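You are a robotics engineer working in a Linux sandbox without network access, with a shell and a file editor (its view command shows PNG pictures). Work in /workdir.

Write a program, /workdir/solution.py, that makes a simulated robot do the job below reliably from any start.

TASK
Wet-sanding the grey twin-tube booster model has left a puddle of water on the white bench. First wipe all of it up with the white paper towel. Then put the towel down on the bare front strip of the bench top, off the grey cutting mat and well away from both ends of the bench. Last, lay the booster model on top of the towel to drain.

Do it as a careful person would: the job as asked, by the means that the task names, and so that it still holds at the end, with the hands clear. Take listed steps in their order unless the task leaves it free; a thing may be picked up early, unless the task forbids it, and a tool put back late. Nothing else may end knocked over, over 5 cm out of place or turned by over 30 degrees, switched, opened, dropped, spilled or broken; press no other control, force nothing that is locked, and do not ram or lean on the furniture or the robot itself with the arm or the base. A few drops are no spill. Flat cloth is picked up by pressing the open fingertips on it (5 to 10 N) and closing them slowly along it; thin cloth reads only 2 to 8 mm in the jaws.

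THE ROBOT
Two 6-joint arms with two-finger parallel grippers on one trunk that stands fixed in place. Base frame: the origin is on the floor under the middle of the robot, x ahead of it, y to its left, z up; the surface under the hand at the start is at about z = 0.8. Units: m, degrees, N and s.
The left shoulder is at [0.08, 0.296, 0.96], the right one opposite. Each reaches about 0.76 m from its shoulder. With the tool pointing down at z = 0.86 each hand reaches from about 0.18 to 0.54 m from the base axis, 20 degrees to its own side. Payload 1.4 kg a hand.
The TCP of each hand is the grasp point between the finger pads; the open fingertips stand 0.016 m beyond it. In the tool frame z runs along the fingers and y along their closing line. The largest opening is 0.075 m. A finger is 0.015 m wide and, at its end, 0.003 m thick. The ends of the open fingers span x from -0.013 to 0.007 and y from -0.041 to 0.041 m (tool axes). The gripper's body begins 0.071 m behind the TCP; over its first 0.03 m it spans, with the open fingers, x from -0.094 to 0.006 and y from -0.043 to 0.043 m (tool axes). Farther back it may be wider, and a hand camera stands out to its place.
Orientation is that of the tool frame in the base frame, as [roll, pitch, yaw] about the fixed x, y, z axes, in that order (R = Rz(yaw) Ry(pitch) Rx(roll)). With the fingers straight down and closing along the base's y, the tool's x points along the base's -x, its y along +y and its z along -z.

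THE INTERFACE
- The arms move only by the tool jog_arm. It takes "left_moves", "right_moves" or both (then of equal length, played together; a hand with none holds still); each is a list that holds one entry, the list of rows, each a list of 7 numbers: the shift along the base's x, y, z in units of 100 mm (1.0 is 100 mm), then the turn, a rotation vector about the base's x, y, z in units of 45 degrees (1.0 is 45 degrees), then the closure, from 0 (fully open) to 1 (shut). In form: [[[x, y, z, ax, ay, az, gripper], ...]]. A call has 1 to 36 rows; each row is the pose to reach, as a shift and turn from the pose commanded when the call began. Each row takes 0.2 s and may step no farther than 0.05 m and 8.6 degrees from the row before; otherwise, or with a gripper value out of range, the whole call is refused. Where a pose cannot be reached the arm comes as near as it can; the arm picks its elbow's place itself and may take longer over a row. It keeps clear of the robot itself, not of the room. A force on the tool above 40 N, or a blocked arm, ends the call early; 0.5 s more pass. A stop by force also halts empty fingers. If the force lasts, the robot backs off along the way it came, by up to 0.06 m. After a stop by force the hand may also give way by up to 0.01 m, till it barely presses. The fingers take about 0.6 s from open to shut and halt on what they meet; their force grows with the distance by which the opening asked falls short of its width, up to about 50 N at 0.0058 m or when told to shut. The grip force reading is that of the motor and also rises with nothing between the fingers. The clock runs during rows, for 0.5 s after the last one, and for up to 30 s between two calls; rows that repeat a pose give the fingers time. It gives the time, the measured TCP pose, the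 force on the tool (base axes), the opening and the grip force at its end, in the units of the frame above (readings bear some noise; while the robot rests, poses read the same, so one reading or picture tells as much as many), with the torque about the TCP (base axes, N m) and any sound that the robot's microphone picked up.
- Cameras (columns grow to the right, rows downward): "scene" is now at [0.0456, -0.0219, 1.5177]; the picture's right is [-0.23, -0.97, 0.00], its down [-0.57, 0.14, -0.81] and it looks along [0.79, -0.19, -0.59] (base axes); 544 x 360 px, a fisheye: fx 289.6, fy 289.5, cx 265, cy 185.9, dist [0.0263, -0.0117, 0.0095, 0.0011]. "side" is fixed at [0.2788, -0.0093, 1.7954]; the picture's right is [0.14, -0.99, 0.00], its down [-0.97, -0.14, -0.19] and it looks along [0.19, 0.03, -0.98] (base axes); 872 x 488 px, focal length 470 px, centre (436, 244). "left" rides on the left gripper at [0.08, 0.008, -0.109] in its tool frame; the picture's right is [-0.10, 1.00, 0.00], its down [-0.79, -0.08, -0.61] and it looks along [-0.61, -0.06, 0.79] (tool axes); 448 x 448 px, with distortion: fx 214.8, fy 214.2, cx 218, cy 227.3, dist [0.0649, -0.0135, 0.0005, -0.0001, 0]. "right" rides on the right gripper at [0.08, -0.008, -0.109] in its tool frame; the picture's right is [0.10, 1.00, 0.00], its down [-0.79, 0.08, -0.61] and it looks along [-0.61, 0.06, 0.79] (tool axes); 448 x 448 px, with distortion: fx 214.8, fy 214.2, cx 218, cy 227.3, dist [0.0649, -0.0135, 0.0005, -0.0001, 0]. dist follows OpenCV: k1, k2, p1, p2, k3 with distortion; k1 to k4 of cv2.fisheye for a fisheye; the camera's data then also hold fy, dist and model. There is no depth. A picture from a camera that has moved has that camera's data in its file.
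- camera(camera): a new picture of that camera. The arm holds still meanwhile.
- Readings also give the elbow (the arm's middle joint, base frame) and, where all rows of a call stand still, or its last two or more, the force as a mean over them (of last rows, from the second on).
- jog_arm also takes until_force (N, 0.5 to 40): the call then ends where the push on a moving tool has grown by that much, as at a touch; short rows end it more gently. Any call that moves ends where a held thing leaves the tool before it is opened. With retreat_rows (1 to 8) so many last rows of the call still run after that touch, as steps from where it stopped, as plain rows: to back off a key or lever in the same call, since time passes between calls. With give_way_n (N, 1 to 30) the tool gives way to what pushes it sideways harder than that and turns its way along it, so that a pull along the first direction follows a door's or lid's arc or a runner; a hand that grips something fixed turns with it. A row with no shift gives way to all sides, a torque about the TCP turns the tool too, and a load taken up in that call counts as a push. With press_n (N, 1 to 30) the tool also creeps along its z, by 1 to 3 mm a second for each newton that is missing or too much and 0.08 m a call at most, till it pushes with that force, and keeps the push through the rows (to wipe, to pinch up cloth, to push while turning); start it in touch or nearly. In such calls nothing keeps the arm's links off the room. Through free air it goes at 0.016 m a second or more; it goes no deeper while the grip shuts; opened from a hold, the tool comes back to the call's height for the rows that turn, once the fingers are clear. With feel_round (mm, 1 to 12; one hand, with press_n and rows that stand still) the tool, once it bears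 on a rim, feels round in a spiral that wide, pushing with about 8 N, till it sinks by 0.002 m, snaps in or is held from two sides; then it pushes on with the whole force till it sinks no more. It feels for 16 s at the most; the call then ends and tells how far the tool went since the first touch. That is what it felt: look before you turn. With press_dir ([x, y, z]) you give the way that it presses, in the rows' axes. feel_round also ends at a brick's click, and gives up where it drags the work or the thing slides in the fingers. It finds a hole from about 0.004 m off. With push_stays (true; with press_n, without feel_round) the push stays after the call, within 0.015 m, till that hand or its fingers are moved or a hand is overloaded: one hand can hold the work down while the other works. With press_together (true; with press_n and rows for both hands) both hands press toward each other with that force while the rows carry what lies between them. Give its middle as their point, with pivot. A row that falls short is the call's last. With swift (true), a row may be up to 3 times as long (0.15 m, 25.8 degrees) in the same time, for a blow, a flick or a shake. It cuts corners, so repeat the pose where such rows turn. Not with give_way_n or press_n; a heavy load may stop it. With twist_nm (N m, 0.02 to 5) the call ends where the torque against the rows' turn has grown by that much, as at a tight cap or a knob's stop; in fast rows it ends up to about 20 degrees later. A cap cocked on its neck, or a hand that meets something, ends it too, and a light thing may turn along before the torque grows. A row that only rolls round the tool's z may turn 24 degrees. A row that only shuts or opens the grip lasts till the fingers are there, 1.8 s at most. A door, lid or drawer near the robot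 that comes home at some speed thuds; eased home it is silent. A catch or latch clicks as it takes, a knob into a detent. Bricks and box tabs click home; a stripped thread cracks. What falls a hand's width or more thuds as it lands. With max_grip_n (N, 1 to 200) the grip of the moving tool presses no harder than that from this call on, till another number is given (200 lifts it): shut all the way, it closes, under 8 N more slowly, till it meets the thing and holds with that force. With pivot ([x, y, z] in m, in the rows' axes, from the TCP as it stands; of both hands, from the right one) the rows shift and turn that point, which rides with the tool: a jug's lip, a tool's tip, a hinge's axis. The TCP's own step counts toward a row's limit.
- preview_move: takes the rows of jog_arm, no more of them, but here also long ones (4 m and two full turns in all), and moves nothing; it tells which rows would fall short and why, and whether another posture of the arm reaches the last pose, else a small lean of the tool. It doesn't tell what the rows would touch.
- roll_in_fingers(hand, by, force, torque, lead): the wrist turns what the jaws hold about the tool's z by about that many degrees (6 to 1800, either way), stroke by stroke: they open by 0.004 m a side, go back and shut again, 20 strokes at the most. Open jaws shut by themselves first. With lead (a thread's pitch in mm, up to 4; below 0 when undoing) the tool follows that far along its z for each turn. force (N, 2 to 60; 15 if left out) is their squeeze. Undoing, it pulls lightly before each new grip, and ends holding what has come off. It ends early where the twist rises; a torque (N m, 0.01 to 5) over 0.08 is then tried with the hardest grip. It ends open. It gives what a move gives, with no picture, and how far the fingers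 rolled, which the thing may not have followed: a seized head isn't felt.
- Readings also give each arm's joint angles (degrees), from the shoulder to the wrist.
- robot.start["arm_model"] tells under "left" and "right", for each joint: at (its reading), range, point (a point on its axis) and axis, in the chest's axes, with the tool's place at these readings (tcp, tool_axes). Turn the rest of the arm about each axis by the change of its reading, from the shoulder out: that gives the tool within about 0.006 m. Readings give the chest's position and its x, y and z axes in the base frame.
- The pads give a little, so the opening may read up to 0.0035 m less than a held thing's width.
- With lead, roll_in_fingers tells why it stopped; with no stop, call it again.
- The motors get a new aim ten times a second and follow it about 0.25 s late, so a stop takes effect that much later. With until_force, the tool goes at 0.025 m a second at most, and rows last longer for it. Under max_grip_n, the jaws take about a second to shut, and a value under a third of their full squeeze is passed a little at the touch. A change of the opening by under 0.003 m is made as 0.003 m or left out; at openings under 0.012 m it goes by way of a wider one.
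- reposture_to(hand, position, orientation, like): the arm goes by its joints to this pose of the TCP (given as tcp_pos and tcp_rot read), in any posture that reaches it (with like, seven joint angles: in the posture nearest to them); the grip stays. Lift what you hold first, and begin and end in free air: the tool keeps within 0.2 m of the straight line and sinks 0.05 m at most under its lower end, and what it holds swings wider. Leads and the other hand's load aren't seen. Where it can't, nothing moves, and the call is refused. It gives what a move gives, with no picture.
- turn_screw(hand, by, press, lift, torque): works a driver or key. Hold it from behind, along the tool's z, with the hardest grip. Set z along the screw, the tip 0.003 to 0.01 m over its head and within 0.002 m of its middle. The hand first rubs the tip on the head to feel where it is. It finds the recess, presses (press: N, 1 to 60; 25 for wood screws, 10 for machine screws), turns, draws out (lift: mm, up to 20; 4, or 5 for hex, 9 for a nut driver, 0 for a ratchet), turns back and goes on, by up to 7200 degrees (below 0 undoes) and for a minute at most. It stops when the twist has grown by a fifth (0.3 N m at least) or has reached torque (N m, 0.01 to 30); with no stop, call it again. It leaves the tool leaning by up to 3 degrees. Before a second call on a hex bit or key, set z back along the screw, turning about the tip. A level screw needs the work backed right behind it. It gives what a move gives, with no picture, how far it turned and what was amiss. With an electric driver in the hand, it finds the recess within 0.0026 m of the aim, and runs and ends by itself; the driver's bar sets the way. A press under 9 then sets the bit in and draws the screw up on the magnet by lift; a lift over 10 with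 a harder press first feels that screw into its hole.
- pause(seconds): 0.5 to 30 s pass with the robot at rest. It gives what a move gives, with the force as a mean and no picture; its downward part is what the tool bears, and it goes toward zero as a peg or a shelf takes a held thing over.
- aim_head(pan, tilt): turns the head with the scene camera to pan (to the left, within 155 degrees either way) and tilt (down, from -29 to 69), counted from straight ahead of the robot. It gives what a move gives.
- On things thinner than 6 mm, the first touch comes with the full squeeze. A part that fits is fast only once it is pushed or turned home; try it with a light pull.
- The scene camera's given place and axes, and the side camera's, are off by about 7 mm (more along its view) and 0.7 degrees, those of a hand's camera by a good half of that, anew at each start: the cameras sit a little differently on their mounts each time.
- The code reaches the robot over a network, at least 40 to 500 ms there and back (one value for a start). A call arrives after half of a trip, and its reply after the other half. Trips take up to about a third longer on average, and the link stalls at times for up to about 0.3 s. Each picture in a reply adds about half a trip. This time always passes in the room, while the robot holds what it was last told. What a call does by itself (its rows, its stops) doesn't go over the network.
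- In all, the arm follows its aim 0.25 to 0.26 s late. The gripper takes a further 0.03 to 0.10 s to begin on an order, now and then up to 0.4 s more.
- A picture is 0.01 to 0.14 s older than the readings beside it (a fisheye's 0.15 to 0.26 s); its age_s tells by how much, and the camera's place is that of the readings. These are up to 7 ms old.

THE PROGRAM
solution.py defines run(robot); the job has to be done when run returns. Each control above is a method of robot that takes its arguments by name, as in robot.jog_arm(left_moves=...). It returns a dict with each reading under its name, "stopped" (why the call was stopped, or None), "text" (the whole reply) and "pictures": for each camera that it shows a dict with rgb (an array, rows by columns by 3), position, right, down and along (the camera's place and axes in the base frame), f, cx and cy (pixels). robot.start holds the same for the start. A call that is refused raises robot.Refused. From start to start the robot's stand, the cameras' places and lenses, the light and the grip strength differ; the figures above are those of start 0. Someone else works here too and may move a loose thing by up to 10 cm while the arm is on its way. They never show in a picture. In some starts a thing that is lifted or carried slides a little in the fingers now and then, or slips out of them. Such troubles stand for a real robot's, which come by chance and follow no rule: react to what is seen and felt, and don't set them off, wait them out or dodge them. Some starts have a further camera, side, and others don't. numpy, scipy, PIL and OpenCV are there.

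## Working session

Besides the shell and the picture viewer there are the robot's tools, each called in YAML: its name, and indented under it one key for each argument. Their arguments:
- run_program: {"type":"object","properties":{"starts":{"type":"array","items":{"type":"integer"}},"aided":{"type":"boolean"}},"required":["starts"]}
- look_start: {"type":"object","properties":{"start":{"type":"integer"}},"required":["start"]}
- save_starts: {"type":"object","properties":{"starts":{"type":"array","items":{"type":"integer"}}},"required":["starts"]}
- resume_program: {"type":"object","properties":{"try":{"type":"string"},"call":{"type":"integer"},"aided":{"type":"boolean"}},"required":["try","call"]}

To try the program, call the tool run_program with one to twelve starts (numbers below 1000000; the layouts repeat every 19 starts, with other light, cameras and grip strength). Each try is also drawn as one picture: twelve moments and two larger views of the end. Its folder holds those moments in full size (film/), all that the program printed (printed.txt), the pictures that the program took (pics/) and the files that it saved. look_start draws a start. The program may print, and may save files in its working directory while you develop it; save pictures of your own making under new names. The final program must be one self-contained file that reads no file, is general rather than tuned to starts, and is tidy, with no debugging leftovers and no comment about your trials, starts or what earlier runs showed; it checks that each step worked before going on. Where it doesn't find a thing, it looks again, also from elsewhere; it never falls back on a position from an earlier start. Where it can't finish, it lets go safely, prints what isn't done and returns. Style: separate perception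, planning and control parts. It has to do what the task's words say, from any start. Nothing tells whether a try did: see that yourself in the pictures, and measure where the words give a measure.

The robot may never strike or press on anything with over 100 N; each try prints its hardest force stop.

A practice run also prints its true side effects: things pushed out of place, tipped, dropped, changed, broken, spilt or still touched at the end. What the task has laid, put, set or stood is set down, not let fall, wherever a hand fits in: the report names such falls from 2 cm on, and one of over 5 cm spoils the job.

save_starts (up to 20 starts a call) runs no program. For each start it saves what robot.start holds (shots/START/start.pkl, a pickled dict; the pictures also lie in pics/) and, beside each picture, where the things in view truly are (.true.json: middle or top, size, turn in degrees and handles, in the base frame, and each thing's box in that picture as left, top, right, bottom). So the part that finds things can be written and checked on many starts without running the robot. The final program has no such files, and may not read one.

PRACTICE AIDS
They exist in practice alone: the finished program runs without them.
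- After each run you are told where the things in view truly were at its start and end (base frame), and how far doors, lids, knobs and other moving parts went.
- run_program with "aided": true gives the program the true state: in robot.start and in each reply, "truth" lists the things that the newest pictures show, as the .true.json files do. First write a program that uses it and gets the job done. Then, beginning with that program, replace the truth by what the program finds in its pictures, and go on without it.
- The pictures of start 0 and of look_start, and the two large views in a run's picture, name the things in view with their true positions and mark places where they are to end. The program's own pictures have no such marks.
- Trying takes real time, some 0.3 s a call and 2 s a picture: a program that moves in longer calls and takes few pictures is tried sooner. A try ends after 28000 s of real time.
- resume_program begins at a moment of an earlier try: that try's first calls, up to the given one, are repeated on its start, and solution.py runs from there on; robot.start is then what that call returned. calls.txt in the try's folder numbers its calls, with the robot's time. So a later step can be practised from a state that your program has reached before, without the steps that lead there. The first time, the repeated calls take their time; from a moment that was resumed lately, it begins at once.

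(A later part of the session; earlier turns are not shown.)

View /workdir/view/scene.png

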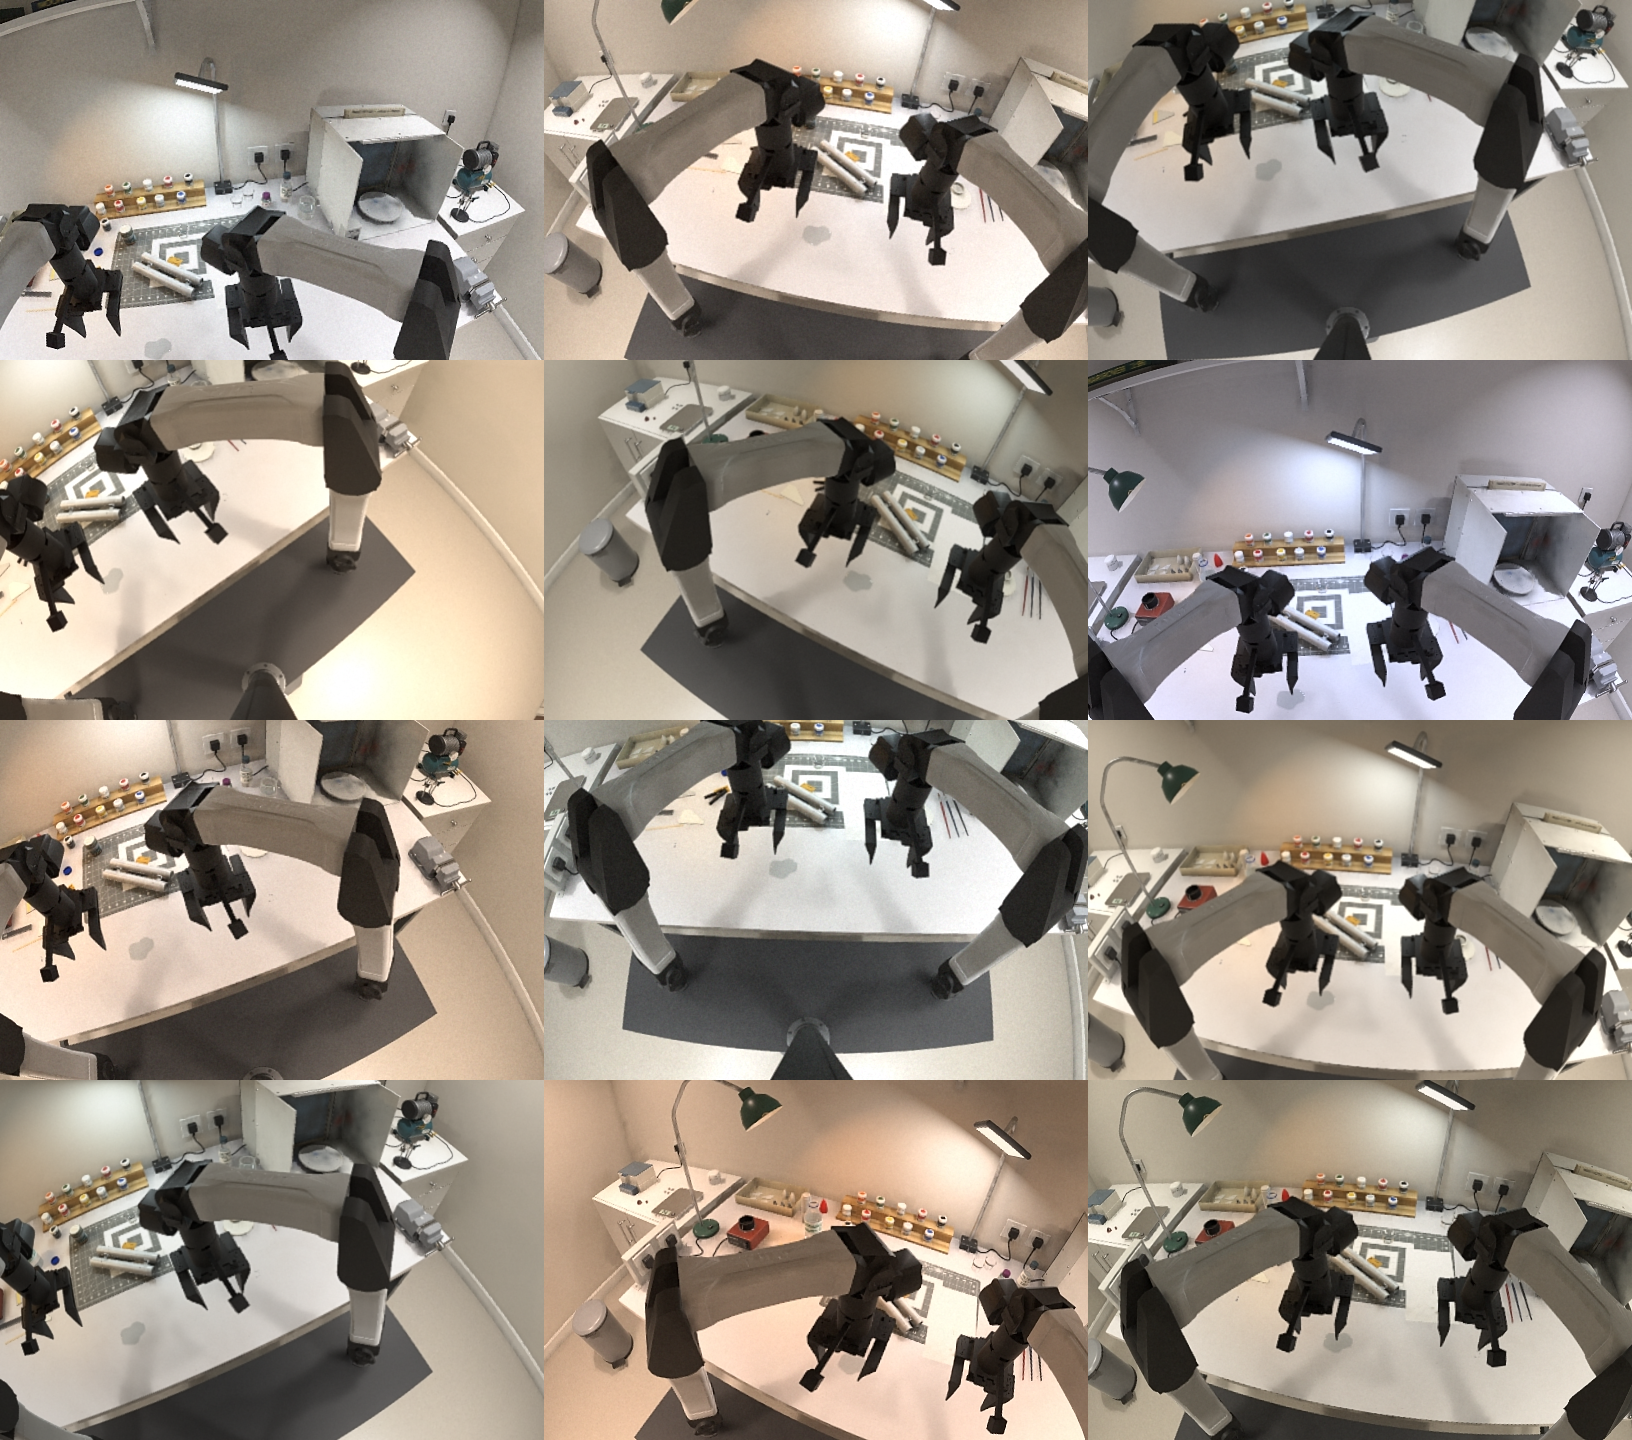

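```bash
cd /workdir; cat > kin.py <<'E'
import numpy as np, pickle
from scipy.spatial.transform import Rotation as Rot
from scipy.optimize import least_squares
class Arm:
    def __init__(s,m,chest):
        k=[i for i,a in enumerate(m['axis']) if np.linalg.norm(a)>.5]
        s.k=k
        s.at=np.array(m['at'])[k]; s.rng=np.array(m['range'])[k]
        s.pt=np.array(m['point'])[k]+chest; s.ax=np.array(m['axis'])[k]; s.ax/=np.linalg.norm(s.ax,axis=1)[:,None]
        s.tcp=np.array(m['tcp'])+chest; s.R=np.array(m['tool_axes']).T
    def fk(s,q):
        R=np.eye(3);t=np.zeros(3)
        for p,a,d in zip(s.pt,s.ax,np.radians(q-s.at)):
            r=Rot.from_rotvec(a*d).as_matrix()
            t=t+R@(p-r@p); R=R@r
        return R@s.tcp+t,R@s.R
    def ik(s,p,R,q0=None):
        def f(q):
            a,b=s.fk(q); return np.r_[a-p,0.2*Rot.from_matrix(b@R.T).as_rotvec()]
        r=least_squares(f,s.at if q0 is None else q0,bounds=(s.rng[:,0],s.rng[:,1]),x_scale=50)
        return r.x,np.linalg.norm(r.fun)
def tool(yaw,lean=0,leandir=None):
    R=Rot.from_euler('z',yaw,degrees=True).as_matrix()@np.diag([-1,1,-1.])
    if leandir is None: leandir=yaw
    a=np.radians(leandir)
    return Rot.from_rotvec(np.radians(lean)*np.array([np.sin(a),-np.cos(a),0])).as_matrix()@R
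d=pickle.load(open('shots/0/start.pkl','rb'))
L=Arm(d['arm_model']['left'],np.array(d['chest position']));Rr=Arm(d['arm_model']['right'],np.array(d['chest position']))
if __name__=='__main__':
    np.set_printoptions(precision=3,suppress=True,linewidth=150)
    print(tool(0,20))
    for y in [0.046,0.146]:
      for yaw in [54,-126]:
        for lean in [0,10,20,30]:
            for along in [0,15,30]:
                R=tool(yaw,lean,-36)
                a=np.radians(54)
                R=Rot.from_rotvec(np.radians(along)*np.array([np.sin(a),-np.cos(a),0])).as_matrix()@R
                p=np.array([0.603,y,0.825])+0.021*np.array([-0.809,0.588,0])
                q,e=L.ik(p,R); print('L',y,yaw,lean,along,q,round(e,4))
    for y in [0.046,0.146]:
        for lean in [20,30,40,50]:
            p=np.array([0.603,y,0.825])-0.021*np.array([-0.809,0.588,0])
            q,e=Rr.ik(p,tool(54,lean)); print('R',y,lean,q,round(e,4))
E
python3 kin.py
```

```text
[[-0.94   0.     0.342]
 [ 0.     1.     0.   ]
 [-0.342  0.    -0.94 ]]
L 0.046 54 0 0 [20.414 78.905 13.771 78.627 89.82  75.976] 0.0399
L 0.046 54 0 15 [ 24.644  78.29   13.771  77.814 104.564  77.684] 0.0314
L 0.046 54 0 30 [ 28.98   78.864  13.771  76.959 119.592  79.717] 0.0249
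L 0.046 54 10 0 [19.701 79.028 13.77  74.487 87.222 74.63 ] 0.0142
L 0.046 54 10 15 [ 24.075  78.248  13.771  73.613 102.307  75.277] 0.0053
L 0.046 54 10 30 [ 28.625  72.863  25.776  65.922 117.778  76.099] 0.0
L 0.046 54 20 0 [18.863 64.768 43.83  52.221 84.216 73.839] 0.0
L 0.046 54 20 15 [23.251 58.779 54.417 43.694 99.307 72.683] 0.0
L 0.046 54 20 30 [ 27.812  55.676  61.893  35.941 114.603  70.525] 0.0
L 0.046 54 30 0 [17.993 54.36  67.862 29.005 81.107 74.275] 0.0
L 0.046 54 30 15 [22.23  50.368 74.448 22.385 95.662 70.52 ] 0.0
L 0.046 54 30 30 [ 26.668  48.277  80.021  14.772 110.253  65.628] 0.0
L 0.046 -126 0 0 [ 29.059  78.866  13.771  81.035  90.161 -98.098] 0.029
L 0.046 -126 0 15 [ 33.139  80.619  13.769  79.375 105.074 -95.336] 0.0241
L 0.046 -126 0 30 [ 36.678  83.475  13.771  77.535 120.021 -92.874] 0.0219
L 0.046 -126 10 0 [ 28.655  78.716  13.77   76.995  88.732 -97.332] 0.0027
L 0.046 -126 10 15 [ 32.963  73.567  27.951  67.36  104.202 -95.748] 0.0
L 0.046 -126 10 30 [ 36.692  73.355  34.509  61.006 119.635 -94.948] 0.0
L 0.046 -126 20 0 [ 28.256  57.702  57.507  44.955  87.358 -97.284] 0.0
L 0.046 -126 20 15 [ 32.58   57.276  62.399  38.909 102.848 -98.52 ] 0.0
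L 0.046 -126 20 30 [  36.309   59.018   65.444   32.887  118.143 -100.849] 0.0
L 0.046 -126 30 0 [ 27.842  49.414  77.305  23.528  85.93  -97.079] 0.0
L 0.046 -126 30 15 [  32.022   49.916   80.751   17.742  100.888 -101.109] 0.0
L 0.046 -126 30 30 [  35.602   52.218   83.225   10.702  115.436 -106.47 ] 0.0
L 0.146 54 0 0 [10.83  78.477 13.771 82.746 89.869 65.676] 0.0231
L 0.146 54 0 15 [ 15.115  77.763  13.77   81.152 103.954  68.302] 0.0082
L 0.146 54 0 30 [ 19.639  68.915  32.749  69.091 118.67   71.271] 0.0
L 0.146 54 10 0 [ 9.586 74.06  22.984 73.978 85.571 63.932] 0.0
L 0.146 54 10 15 [13.937 59.651 50.314 54.93  99.846 65.307] 0.0
L 0.146 54 10 30 [ 18.574  53.49   63.722  42.62  114.695  65.428] 0.0
L 0.146 54 20 0 [ 8.19  57.021 58.614 46.517 80.818 63.632] 0.0
L 0.146 54 20 15 [12.505 49.802 71.389 34.462 94.973 62.77 ] 0.0
L 0.146 54 20 30 [ 17.138  45.467  81.367  22.86  109.513  60.395] 0.0
L 0.146 54 30 0 [ 6.751 49.664 76.394 27.203 75.858 64.125] 0.0
L 0.146 54 30 15 [10.875 44.094 86.065 16.615 89.462 60.993] 0.0
L 0.146 54 30 30 [ 15.339  40.754  94.35    5.283 103.221  56.344] 0.0
L 0.146 -126 0 0 [  19.543   78.278   13.771   87.232   90.027 -106.584] 0.0033
L 0.146 -126 0 15 [  23.927   67.711   38.748   70.328  104.662 -102.488] 0.0
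L 0.146 -126 0 30 [ 27.82   65.605  49.161  60.531 119.665 -99.427] 0.0
L 0.146 -126 10 0 [  18.606   57.184   55.979   57.282   87.025 -107.148] 0.0
L 0.146 -126 10 15 [  23.15    53.915   66.334   46.382  102.116 -105.597] 0.0
L 0.146 -126 10 30 [  27.188   53.913   73.08    36.846  117.386 -105.46 ] 0.0
L 0.146 -126 20 0 [  17.6     47.688   76.105   37.151   83.802 -107.362] 0.0
L 0.146 -126 20 15 [  22.151   45.954   83.894   26.879   98.874 -108.341] 0.0
L 0.146 -126 20 30 [  26.19    46.869   89.582   16.408  113.871 -111.063] 0.0
L 0.146 -126 30 0 [  16.547   41.759   91.144   18.53    80.413 -107.01 ] 0.0
L 0.146 -126 30 15 [  20.934   41.113   97.454    8.533   94.959 -110.574] 0.0
L 0.146 -126 30 30 [  24.803   42.921  102.239   -2.62   109.125 -115.95 ] 0.0
R 0.046 20 [ 30.269  80.283  13.769  55.237  82.249 -21.665] 0.0554
R 0.046 30 [ 29.169  80.765  13.77   50.92   78.158 -20.934] 0.0309
R 0.046 40 [ 27.982  81.511  13.769  46.168  73.754 -20.195] 0.0068
R 0.046 50 [ 26.797  65.984  49.447  17.9    69.508 -18.279] 0.0
R 0.146 20 [ 37.42   82.096  13.768  45.31   84.576 -14.764] 0.0906
R 0.146 30 [ 36.737  82.819  13.77   40.501  81.915 -13.811] 0.0656
R 0.146 40 [ 36.018  83.791  13.769  35.182  79.138 -12.815] 0.0411
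R 0.146 50 [ 35.246  85.092  13.77   29.108  76.172 -11.691] 0.0174
```

```bash
cd /workdir; python3 -c "
from PIL import Image
a=Image.open('shots/2/pics/000_side.png').crop((430,100,670,410)).resize((960,1240),Image.LANCZOS)
a.save('view/a.png')"
```

```text
(no output)
```

View /workdir/view/a.png

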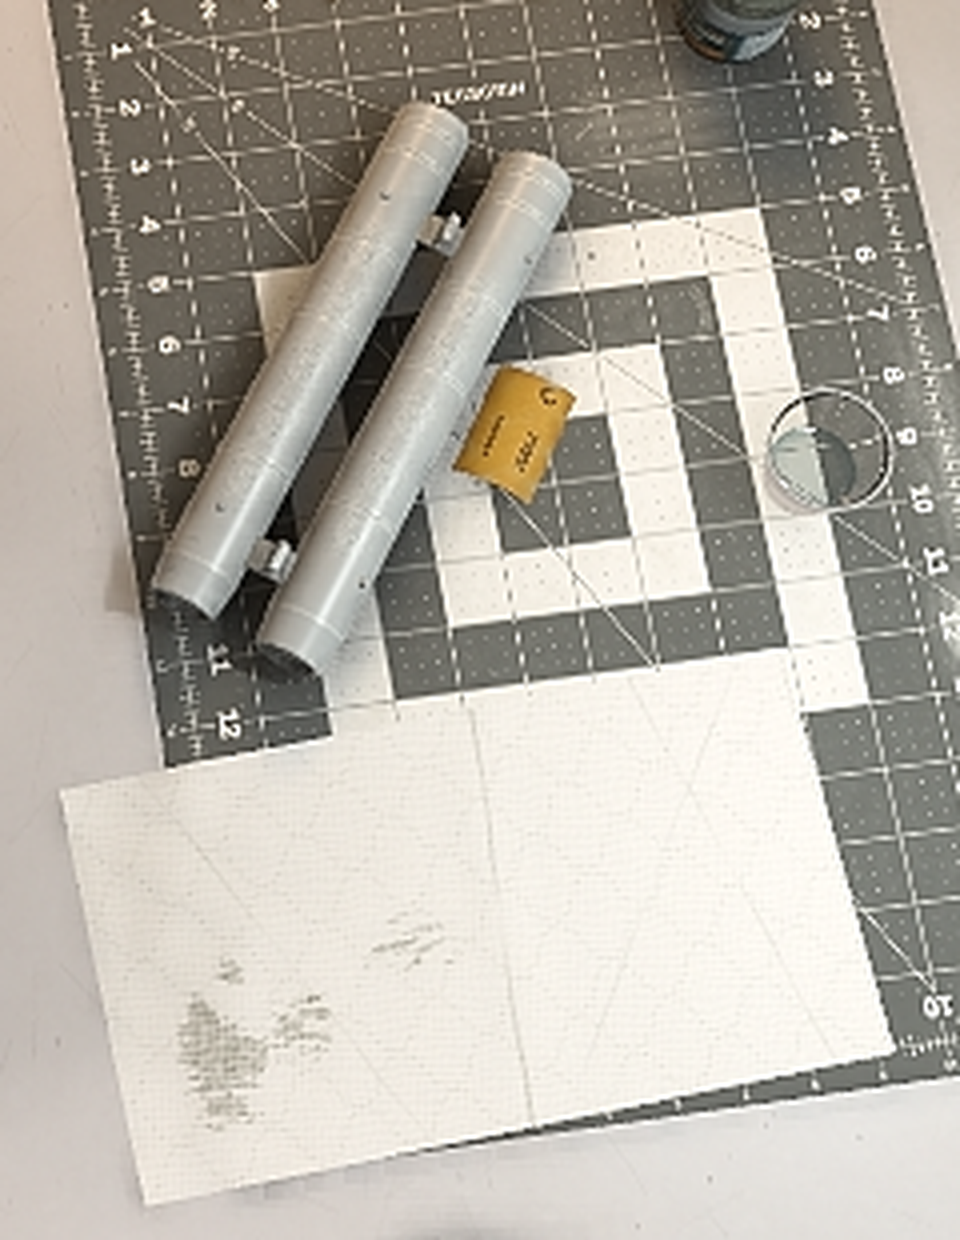

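```bash
cd /workdir; cat > probe_lib.py <<'E'
import numpy as np, pickle, time
from scipy.spatial.transform import Rotation as Rot
np.set_printoptions(precision=4,suppress=True,linewidth=160)
def tool(yaw,lean=0,leandir=None):
    R=Rot.from_euler('z',yaw,degrees=True).as_matrix()@np.diag([-1,1,-1.])
    if leandir is None: leandir=yaw
    a=np.radians(leandir)
    return Rot.from_rotvec(np.radians(lean)*np.array([np.sin(a),-np.cos(a),0])).as_matrix()@R
class Bot:
    def __init__(s,robot):
        s.r=robot; s.last=robot.start; s.grip={'left':0.,'right':0.}; s.log=[]
    def pose(s,h):
        return np.array(s.last[h+'_tcp_pos']),Rot.from_euler('xyz',s.last[h+'_tcp_rot'],degrees=True).as_matrix()
    def show(s,h,tag=''):
        l=s.last
        print(tag,h,'t',l['clock'],'p',l[h+'_tcp_pos'],'r',l[h+'_tcp_rot'],'F',l[h+'_ft_force'],'op',l[h+'_opening'],'gf',l[h+'_grip_force'],'stop',l['stopped'])
    def rec(s,r,tag):
        s.last=r; s.log.append((tag,r)); return r
    def jog(s,h,rows,tag='',**k):
        r=s.r.jog_arm(**{h+'_moves':[[list(map(float,x)) for x in rows]]},**k); s.rec(r,tag); s.show(h,tag); return r
    def rows(s,h,p,R,step=0.04,grip=None,hold=0):
        p0,R0=s.pose(h); d=np.array(p)-p0; w=np.zeros(3) if R is None else Rot.from_matrix(R@R0.T).as_rotvec(degrees=True)
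        n=int(max(1,np.ceil(np.linalg.norm(d)/step),np.ceil(np.linalg.norm(w)/8)))
        if grip is not None: s.grip[h]=grip
        rows=[np.r_[d*10*k/n,w/45*k/n,s.grip[h]] for k in range(1,n+1)]
        return rows+[rows[-1]]*hold
    def go(s,h,p,R=None,step=0.04,grip=None,tag='go',hold=0,**k):
        return s.jog(h,s.rows(h,p,R,step,grip,hold),tag,**k)
    def cam(s,c,tag=''):
        r=s.r.camera(camera=c); s.log.append((tag or c,r)); return r
    def save(s):
        pickle.dump(s.log,open('log.pkl','wb'))
E
cat probe_lib.py > solution.py; cat >> solution.py <<'E'
def run(robot):
    b=Bot(robot)
    b.go('left',[0.25,0.45,1.0],tool(0)); print(b.last['text']); print(list(b.last['pictures']))
    b.go('right',[0.25,-0.45,1.0],tool(0))
    r=robot.aim_head(pan=0,tilt=52); b.rec(r,'head'); print(r['text'],list(r['pictures']))
    r=b.cam('scene'); print(r['text'],list(r))
    y=[t for t in robot.start['truth'] if t['name']=='twin booster model'][0]['centre'][1]
    p=np.array([0.603,y,0.818])+0.022*np.array([-0.809,0.588,0])
    b.go('left',[0.40,0.2,1.0],tool(0,10))
    b.cam('left')
    R=tool(54,20,-36)
    b.go('left',p-R[:,2]*0.14,R);b.go('left',p-R[:,2]*0.14,R)
    b.cam('left');b.cam('scene');b.cam('side')
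    b.go('left',p-R[:,2]*0.09,R);b.go('left',p-R[:,2]*0.09,R)
    b.cam('left')
    b.go('left',p-R[:,2]*0.05,R,grip=0.4);b.go('left',p-R[:,2]*0.05,R)
    b.cam('left')
    print(b.last['text'])
    b.go('left',p-R[:,2]*0.15,R)
    b.save()
E
```

```text
(no output)
```

run_program:
  starts: [2]
  aided: true

```text
start 2: the program ran to its end; ended at 22 s after 18 calls; force stops 0; side effects: none; picture: runs/002_start2/film.png
truly, at the start (base frame, m): paper towel middle [0.61, -0.11, 0.802], its own corners [[0.475, -0.196, 0.803], [0.754, -0.179, 0.803], [0.745, -0.024, 0.802], [0.466, -0.041, 0.803]], 100% lying open; bench front top [0.345, 0.0, 0.8], turned -90.0 degrees; twin booster model middle [0.603, 0.097, 0.818], turned -126.0 degrees; display base middle [0.58, -0.275, 0.81], turned -90.0 degrees; curled sandpaper middle [0.66, 0.073, 0.804], its own corners [[0.66, 0.102, 0.802], [0.634, 0.062, 0.802], [0.661, 0.045, 0.802], [0.687, 0.085, 0.802]], 100% lying open; unpainted model wing middle [0.55, 0.425, 0.802], turned -95.0 degrees; black clamp handle middle [0.625, 0.355, 0.807], turned to -0.0 degrees (shut 0.0, open 40.0); cutting mat middle [0.672, 0.051, 0.801], turned -90.0 degrees
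truly, at the end (base frame, m): paper towel middle [0.61, -0.11, 0.802], its own corners [[0.475, -0.196, 0.803], [0.754, -0.179, 0.803], [0.745, -0.024, 0.802], [0.466, -0.041, 0.803]], 100% lying open; bench front top [0.345, 0.0, 0.8], turned -90.0 degrees; twin booster model middle [0.603, 0.097, 0.818], turned -126.0 degrees; curled sandpaper middle [0.66, 0.073, 0.804], its own corners [[0.66, 0.102, 0.802], [0.634, 0.062, 0.802], [0.661, 0.045, 0.802], [0.687, 0.085, 0.802]], 100% lying open; cutting mat middle [0.672, 0.051, 0.801], turned -90.0 degrees; black clamp handle middle [0.625, 0.355, 0.807], turned to -0.0 degrees (shut 0.0, open 40.0); primer jar lid middle [0.778, 0.236, 0.853], turned -73.0 degrees; water cup middle [0.767, 0.04, 0.821], turned -90.0 degrees; primer jar middle [0.778, 0.236, 0.83], turned -73.0 degrees; spring clamp middle [0.637, 0.367, 0.807], turned -52.0 degrees; bottle cap middle [0.741, 0.353, 0.805], turned -90.0 degrees; unpainted model wing middle [0.55, 0.425, 0.802], turned -95.0 degrees; water bottle middle [0.765, 0.435, 0.881], turned -60.0 degrees; paint jar lid middle [0.859, 0.339, 0.837], turned 114.0 degrees; flat black paint jar middle [0.859, 0.339, 0.82], turned 114.0 degrees; round brush middle [0.601, -0.394, 0.804], turned 4.0 degrees
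truly, parts that move: black clamp handle turns from 0 (shut) to 40 (open) degrees: -0 at the start, -0 to -0 on the way, -0 at the end; vice jaw slides from 0 (shut) to 80 (open) mm: 0 at the start, 0 to 0 on the way, 0 at the end; vice screw bar turns from 0 (shut) to 200 (open) degrees: 0 at the start, 0 to 0 on the way, 0 at the end; booth fan switch turns from -13 (shut) to 13 (open) degrees: -13 at the start, -13 to -13 on the way, -13 at the end; booth light switch turns from -13 (shut) to 13 (open) degrees: -13 at the start, -13 to -13 on the way, -13 at the end
, 0.1, -179.9] F [-5.6, 3.8, -4.1] op 0.0751 gf 0.0 stop None
clock: 6.6
left_tcp_pos: [0.249, 0.4524, 0.9976]
left_tcp_rot: [179.7, -0.3, -179.8]
left_ft_force: [-2.3, -2.4, -1.7]
left_torque: [0.04, 0.05, 0.02]
left_opening: 0.0751
left_grip_force: 0.0
left_joint angles: [-33.0, 1.5, 0.0, 99.2, 79.4, 90.4, -32.8]
left_elbow: [0.0819, 0.3149, 1.2239]
right_tcp_pos: [0.2482, -0.4493, 0.9982]
right_tcp_rot: [-179.7, 0.1, -179.9]
right_ft_force: [-2.6, 1.4, -2.2]
right_torque: [0.0, 0.0, 0.01]
right_opening: 0.0751
right_grip_force: 0.0
right_joint angles: [-32.6, 0.7, 0.0, 99.7, 79.3, 90.2, -32.7]
right_elbow: [0.08, -0.313, 1.224]
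chest position: [-0.0, 0.0001, 0.96]
chest axes: [[1.0, 0.0, 0.0], [0.0, 1.0, 0.0], [0.0, 0.0, 1.0]]
head pan, tilt: [0.0, 51.9] []
taken ['stopped', 'text', 'taken', 'truth', 'pictures']
go left t 9.5 p [0.4, 0.2009, 1.0089] r [-179.5, 10.6, 179.5] F [-6.6, 2.1, -4.9] op 0.0751 gf 0.0 stop None
go left t 12.5 p [0.5428, 0.135, 0.9466] r [-160.6, -0.1, -126.2] F [-10.4, 1.4, -2.3] op 0.0751 gf 0.1 stop None
go left t 13.6 p [0.5479, 0.1369, 0.9489] r [-159.9, 0.0, -125.8] F [-5.9, 1.1, -1.8] op 0.0751 gf 0.1 stop None
go left t 16.3 p [0.5638, 0.1305, 0.9053] r [-159.5, 0.1, -125.8] F [-5.3, 0.9, 1.0] op 0.0751 gf 0.0 stop None
go left t 17.4 p [0.5629, 0.1271, 0.9035] r [-159.5, 0.0, -125.9] F [-1.4, 1.1, 2.0] op 0.0751 gf 0.1 stop None
go left t 19.1 p [0.5696, 0.1203, 0.8661] r [-160.2, -0.1, -126.1] F [-7.9, 2.8, 0.5] op 0.0449 gf 0.1 stop None
go left t 20.1 p [0.5692, 0.1201, 0.8621] r [-160.5, -0.3, -126.1] F [-7.5, 1.4, -1.0] op 0.0449 gf 0.0 stop None
clock: 20.1
left_tcp_pos: [0.5692, 0.1201, 0.8621]
left_tcp_rot: [-160.5, -0.3, -126.1]
left_ft_force: [-7.5, 1.4, -1.0]
left_torque: [0.0, 0.02, -0.05]
left_opening: 0.0449
left_grip_force: 0.0
left_joint angles: [12.7, 52.7, 0.0, 58.0, 51.3, 82.2, 67.9]
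left_elbow: [0.2841, 0.249, 1.1199]
right_tcp_pos: [0.2484, -0.4497, 0.9985]
right_tcp_rot: [-179.7, 0.1, -179.9]
right_ft_force: [-1.6, 1.5, -1.8]
right_torque: [-0.04, 0.0, -0.01]
right_opening: 0.0751
right_grip_force: 0.1
right_joint angles: [-32.6, 0.8, 0.0, 99.6, 79.4, 90.2, -32.7]
right_elbow: [0.08, -0.313, 1.224]
left joints allow a turn about the tool's z of: [190.0, -50.0]
chest position: [-0.0, 0.0001, 0.96]
chest axes: [[1.0, 0.0, 0.0], [0.0, 1.0, 0.0], [0.0, 0.0, 1.0]]
head pan, tilt: [0.1, 51.9]
go left t 22.1 p [0.5417, 0.1374, 0.9455] r [-161.3, -0.4, -125.7] F [0.8, -0.1, -2.2] op 0.0449 gf 0.0 stop None
```

```bash
cd /workdir; ls -R runs/002_start2 | head -50; cat runs/002_start2/calls.txt; head -c 1500 runs/002_start2/printed.txt; python3 -c "
from PIL import Image
import glob
f=sorted(glob.glob('runs/002_start2/pics/*left.png'));print(f)
W=Image.new('RGB',(448*2*2,448*2*2))
for i,x in enumerate(f[-4:]): W.paste(Image.open(x).resize((896,896),Image.BICUBIC),((i%2)*896,(i//2)*896))
W.save('view/a.png')"
```

```text
runs/002_start2:
calls.txt
film
film.png
log.pkl
pics
printed.txt
solution.py

runs/002_start2/film:
00_0s.png
01_5s.png
02_5s.png
03_7s.png
04_7s.png
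05_12s.png
06_12s.png
07_14s.png
08_14s.png
09_20s.png
10_20s.png
11_22s.png

runs/002_start2/pics:
000_left.json
000_left.png
000_right.json
000_right.png
000_scene.json
000_scene.png
000_side.json
000_side.png
005_scene.json
005_scene.png
007_left.json
007_left.png
011_left.json
011_left.png
012_scene.json
012_scene.png
013_side.json
013_side.png
016_left.json
016_left.png
020_left.json
020_left.png
1 2.3 s jog_arm
2 5.1 s jog_arm
3 6.6 s aim_head
4 6.9 s camera
5 9.5 s jog_arm
6 9.8 s camera
7 12.5 s jog_arm
8 13.6 s jog_arm
9 13.9 s camera
10 14.4 s camera
11 14.9 s camera
12 16.3 s jog_arm
13 17.4 s jog_arm
14 17.7 s camera
15 19.1 s jog_arm
16 20.1 s jog_arm
17 20.4 s camera
18 22.1 s jog_arm
go left t 2.3 p [0.2489, 0.4523, 0.9974] r [179.7, -0.3, -179.8] F [-3.2, -3.8, -2.4] op 0.0751 gf 0.2 stop None
clock: 2.3
left_tcp_pos: [0.2489, 0.4523, 0.9974]
left_tcp_rot: [179.7, -0.3, -179.8]
left_ft_force: [-3.2, -3.8, -2.4]
left_torque: [0.03, 0.02, 0.09]
left_opening: 0.0751
left_grip_force: 0.2
left_joint angles: [-33.0, 1.5, 0.0, 99.3, 79.4, 90.4, -32.8]
left_elbow: [0.0819, 0.3149, 1.2239]
right_tcp_pos: [0.2651, -0.0675, 0.9908]
right_tcp_rot: [179.6, 0.5, -179.9]
right_ft_force: [0.0, -0.9, 0.5]
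right_torque: [0.02, -0.03, -0.02]
right_opening: 0.0751
right_grip_force: 0.0
right_joint angles: [43.0, 14.6, 0.0, 85.6, 79.2, 90.0, 42.9]
right_elbow: [0.1228, -0.2411, 1.2151]
left joints allow a turn about the tool's z of: [80.0, -160.0]
chest position: [-0.0, 0.0001, 0.96]
chest axes: [[1.0, 0.0, 0.0], [0.0, 1.0, 0.0], [0.0, 0.0, 1.0]]
head pan, tilt: [-11.7, 68.8]
[]
go right t 5.1 p [0.2482, -0.4492, 0.9977] r [-179.7, 0.1, -179.9] F [-5.6, 3.8, -4.1] op 0.0751 gf 0.0 stop None
clock: 6.6
left_tcp_pos: [0.249, 0.4524, 0.9976]
left_tcp_rot: [179.7, -0.3, -179.8]
left_ft_force: [-2.3, -2.4, -1.7]
left_torque: [0.04, 0.05, 0.02]
left_opening: 0.0751
left_grip_force: 0.0
left_joint angles: [-33.0, 1.5, 0.0, 99.2, 79.4, 90.4, -32.8]
left_elbow: [0.0819, 0.3149, 1.2239]
right_tcp_pos: [0.2482, -0.4493, 0.9982]
right_tcp_rot: [-179.7, 0.1, -179.9]
right_ft_force: [-2.6, 1.4, -2.2]
right_torque: [0.0, 0.0, 0.01]
right_opening: 0.0751
right_grip_force: 0.0
right_joint an['runs/002_start2/pics/000_left.png', 'runs/002_start2/pics/007_left.png', 'runs/002_start2/pics/011_left.png', 'runs/002_start2/pics/016_left.png', 'runs/002_start2/pics/020_left.png']
```

View /workdir/view/a.png

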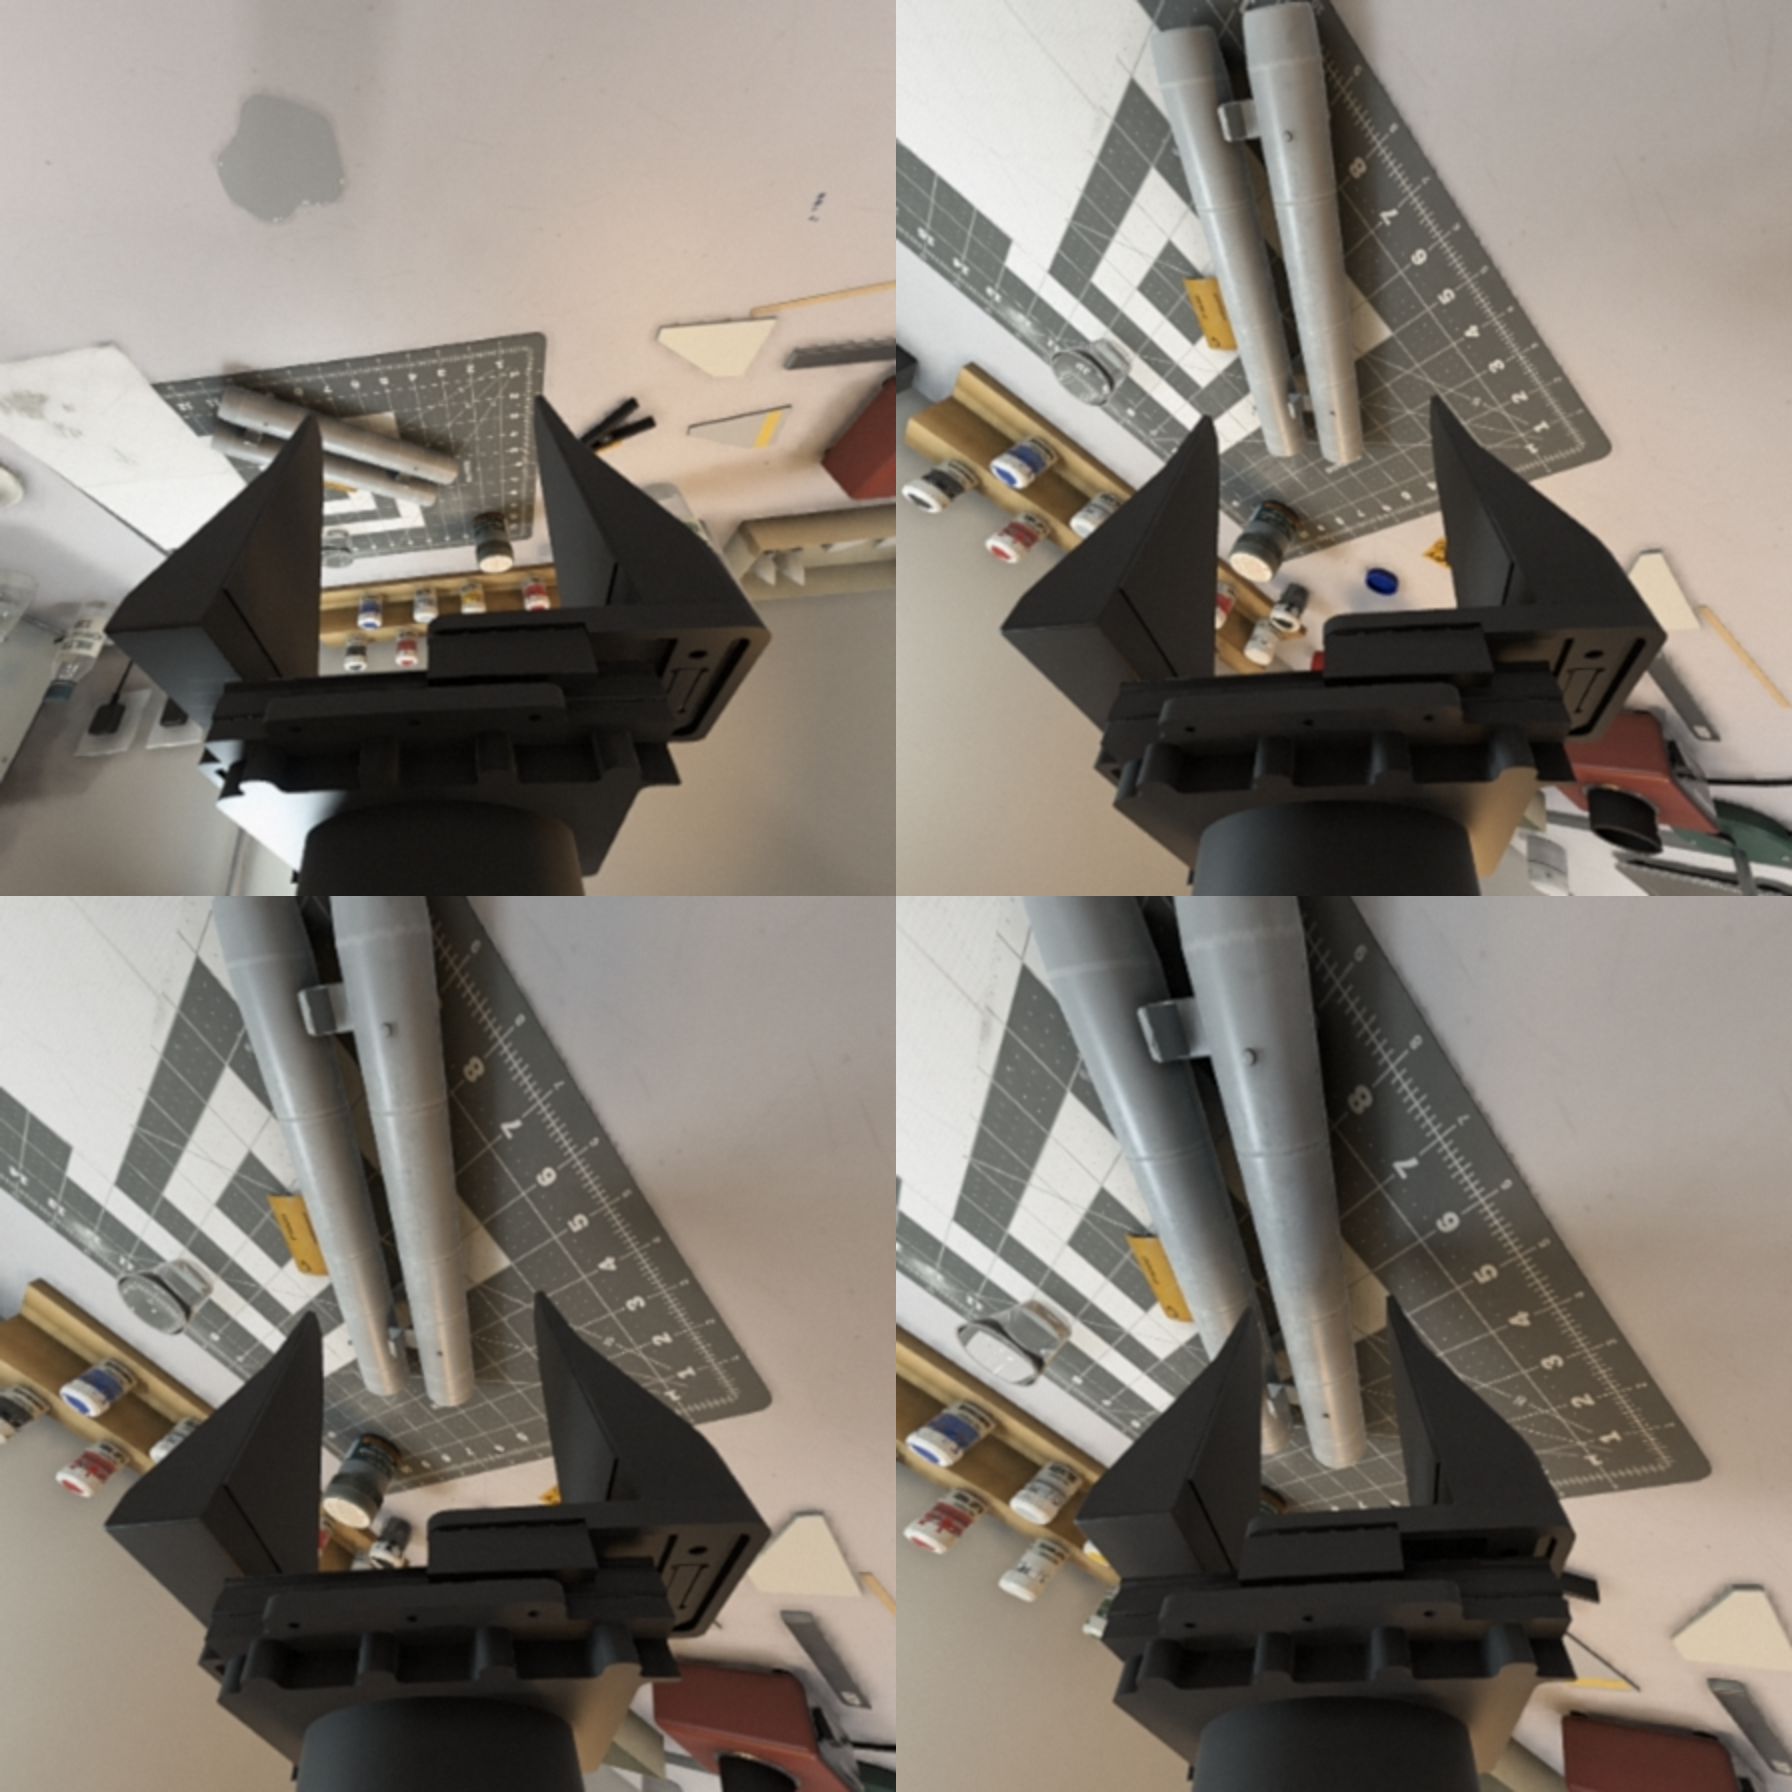

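```bash
cd /workdir; cat > camlib.py <<'E'
import numpy as np, cv2
class Cam:
    def __init__(s,p):
        s.rgb=p['rgb']; s.pos=np.array(p['position'],float)
        R=np.array([p['right'],p['down'],p['along']],float); u,_,v=np.linalg.svd(R); s.R=u@v
        s.f=np.array([p['f'],p.get('fy',p['f'])]); s.c=np.array([p['cx'],p['cy']]); s.d=np.array(p.get('dist',np.zeros(5)),float); s.fish=p.get('model')=='fisheye'
    def project(s,P):
        q=(np.asarray(P,float)-s.pos)@s.R.T
        z=np.maximum(q[...,2],1e-6); x=q[...,0]/z; y=q[...,1]/z; r2=x*x+y*y; d=s.d
        if s.fish:
            r=np.sqrt(r2)+1e-12; t=np.arctan(r); t2=t*t
            k=t*(1+t2*(d[0]+t2*(d[1]+t2*(d[2]+t2*d[3]))))/r; u,v=x*k,y*k
        else:
            r2=np.minimum(r2,3.5)
            k=1+r2*(d[0]+r2*(d[1]+r2*d[4])); u=x*k+2*d[2]*x*y+d[3]*(r2+2*x*x); v=y*k+d[2]*(r2+2*y*y)+2*d[3]*x*y
        return np.stack([u,v],-1)*s.f+s.c
    def top(s,x0,x1,y0,y1,res,z=0.8):
        xs=np.arange(x1,x0,-res); ys=np.arange(y1,y0,-res)
        X,Y=np.meshgrid(xs,ys,indexing='ij'); uv=s.project(np.stack([X,Y,np.full_like(X,z)],-1)).astype(np.float32)
        return cv2.remap(s.rgb,uv[...,0],uv[...,1],cv2.INTER_CUBIC)
E
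python3 -c "
import pickle,numpy as np
from camlib import *
from PIL import Image
L=pickle.load(open('runs/002_start2/log.pkl','rb'))
p=[r['pictures']['scene'] for t,r in L if t=='scene'][0]
c=Cam(p)
a=c.top(0.15,0.9,-0.55,0.55,0.001)
W=Image.new('RGB',(1100,720+750)); W.paste(Image.fromarray(c.rgb).resize((1088,720),Image.BICUBIC),(0,0)); W.paste(Image.fromarray(a),(0,720)); W.save('view/a.png')
print([r for t,r in L if t=='scene'][0]['truth'][:3], [r for t,r in L if t=='scene'][0]['taken'])
print(L[0][1].keys())
"
```

```text
[{'name': 'paper towel', 'centre': [0.61, -0.11, 0.802], 'corners': [[0.754, -0.179, 0.803], [0.745, -0.024, 0.802], [0.466, -0.041, 0.803], [0.475, -0.196, 0.803]], 'top_z': 0.804, 'own_corners': [[0.475, -0.196, 0.803], [0.754, -0.179, 0.803], [0.745, -0.024, 0.802], [0.466, -0.041, 0.803]], 'lies_open': 1.0}, {'name': 'bench front', 'top': [0.345, 0.0, 0.8], 'size': [1.2, 0.26], 'yaw': -90.0}, {'name': 'twin booster model', 'centre': [0.603, 0.097, 0.818], 'size': [0.222, 0.075, 0.033], 'yaw': -126.0, 'tilt': 0, 'foot_top_z': [0.802, 0.835]}] 
dict_keys(['stopped', 'text', 'clock', 'left_tcp_pos', 'left_tcp_rot', 'left_ft_force', 'left_torque', 'left_opening', 'left_grip_force', 'left_joint angles', 'left_elbow', 'right_tcp_pos', 'right_tcp_rot', 'right_ft_force', 'right_torque', 'right_opening', 'right_grip_force', 'right_joint angles', 'right_elbow', "left joints allow a turn about the tool's z of", 'chest position', 'chest axes', 'head pan, tilt', 'truth', 'pictures'])
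```

View /workdir/view/a.png

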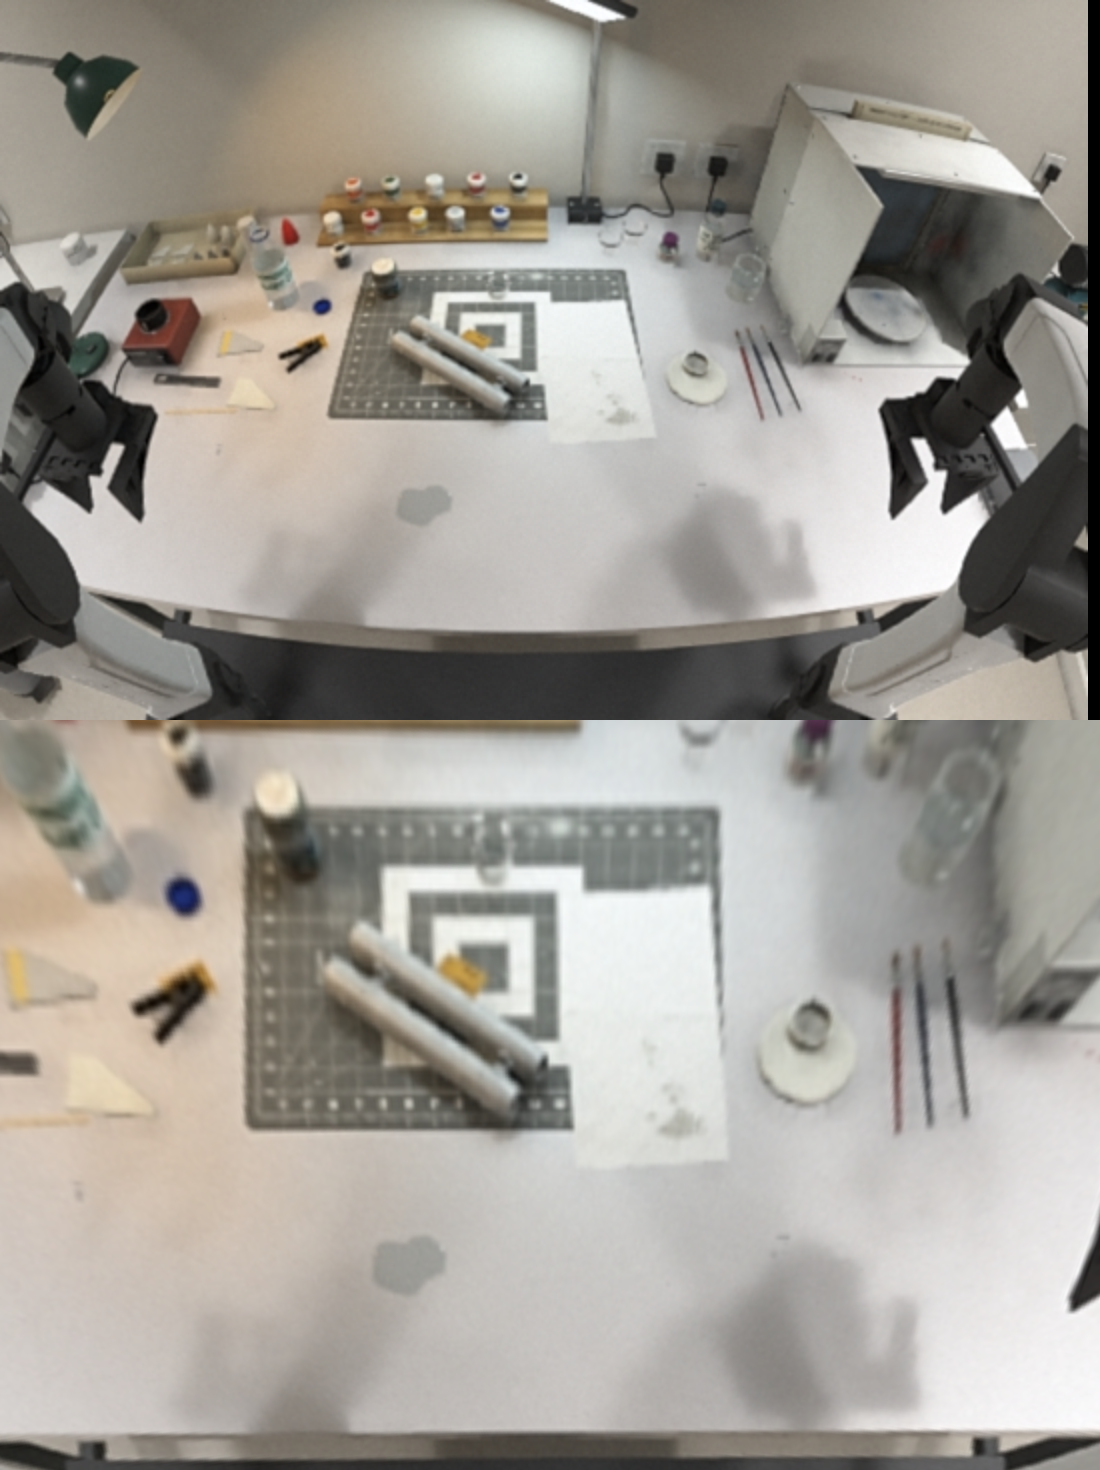

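```bash
cd /workdir; cat probe_lib.py > solution.py; cat >> solution.py <<'E'
def truth(r,n):
    for t in r.get('truth',[]):
        if t['name']==n: return {k:v for k,v in t.items() if k not in('box','corners','name')}
def run(robot):
    b=Bot(robot)
    b.go('left',[0.25,0.45,1.0],tool(0))
    r=robot.aim_head(pan=0,tilt=52); b.rec(r,'head')
    t=truth(robot.start,'paper towel'); c=np.array(t['own_corners'])
    near=(c[0]+c[3])/2; far=(c[1]+c[2])/2; u=(far-near)/np.linalg.norm(far-near)
    p=near+u*0.04; R=tool(3,15)
    def snap(tag):
        r=b.cam('side'); print(tag,truth(r,'paper towel'))
    b.go('right',p+[0,0,0.10],R,grip=0.3);b.cam('right')
    b.go('right',p+[0,0,0.035],R)
    b.go('right',p+[0,0,0.0],R,step=0.005,until_force=5); print(b.last['text'])
    b.jog('right',[[0,0,0,0,0,0,0.3]]*5,'press',press_n=7,press_dir=[0,0,-1]); print(b.last['text'][-400:])
    b.cam('right')
    b.jog('right',[[0,0,0,0,0,0,g] for g in np.linspace(0.3,1,12)]+[[0,0,0,0,0,0,1]]*2,'pinch',press_n=7,press_dir=[0,0,-1]); b.grip['right']=1
    b.cam('right');snap('pinched')
    p1=b.pose('right')[0]
    b.go('right',p1+[0,0,0.04],R,step=0.01); b.cam('right');snap('lift')
    b.go('right',p1+[-0.1,0,0.12],R,step=0.02); snap('lift2');b.cam('scene')
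    b.go('right',[0.33,p1[1],1.1],R,step=0.02); snap('lift3');b.cam('scene')
    b.save()
E
```

```text
(no output)
```

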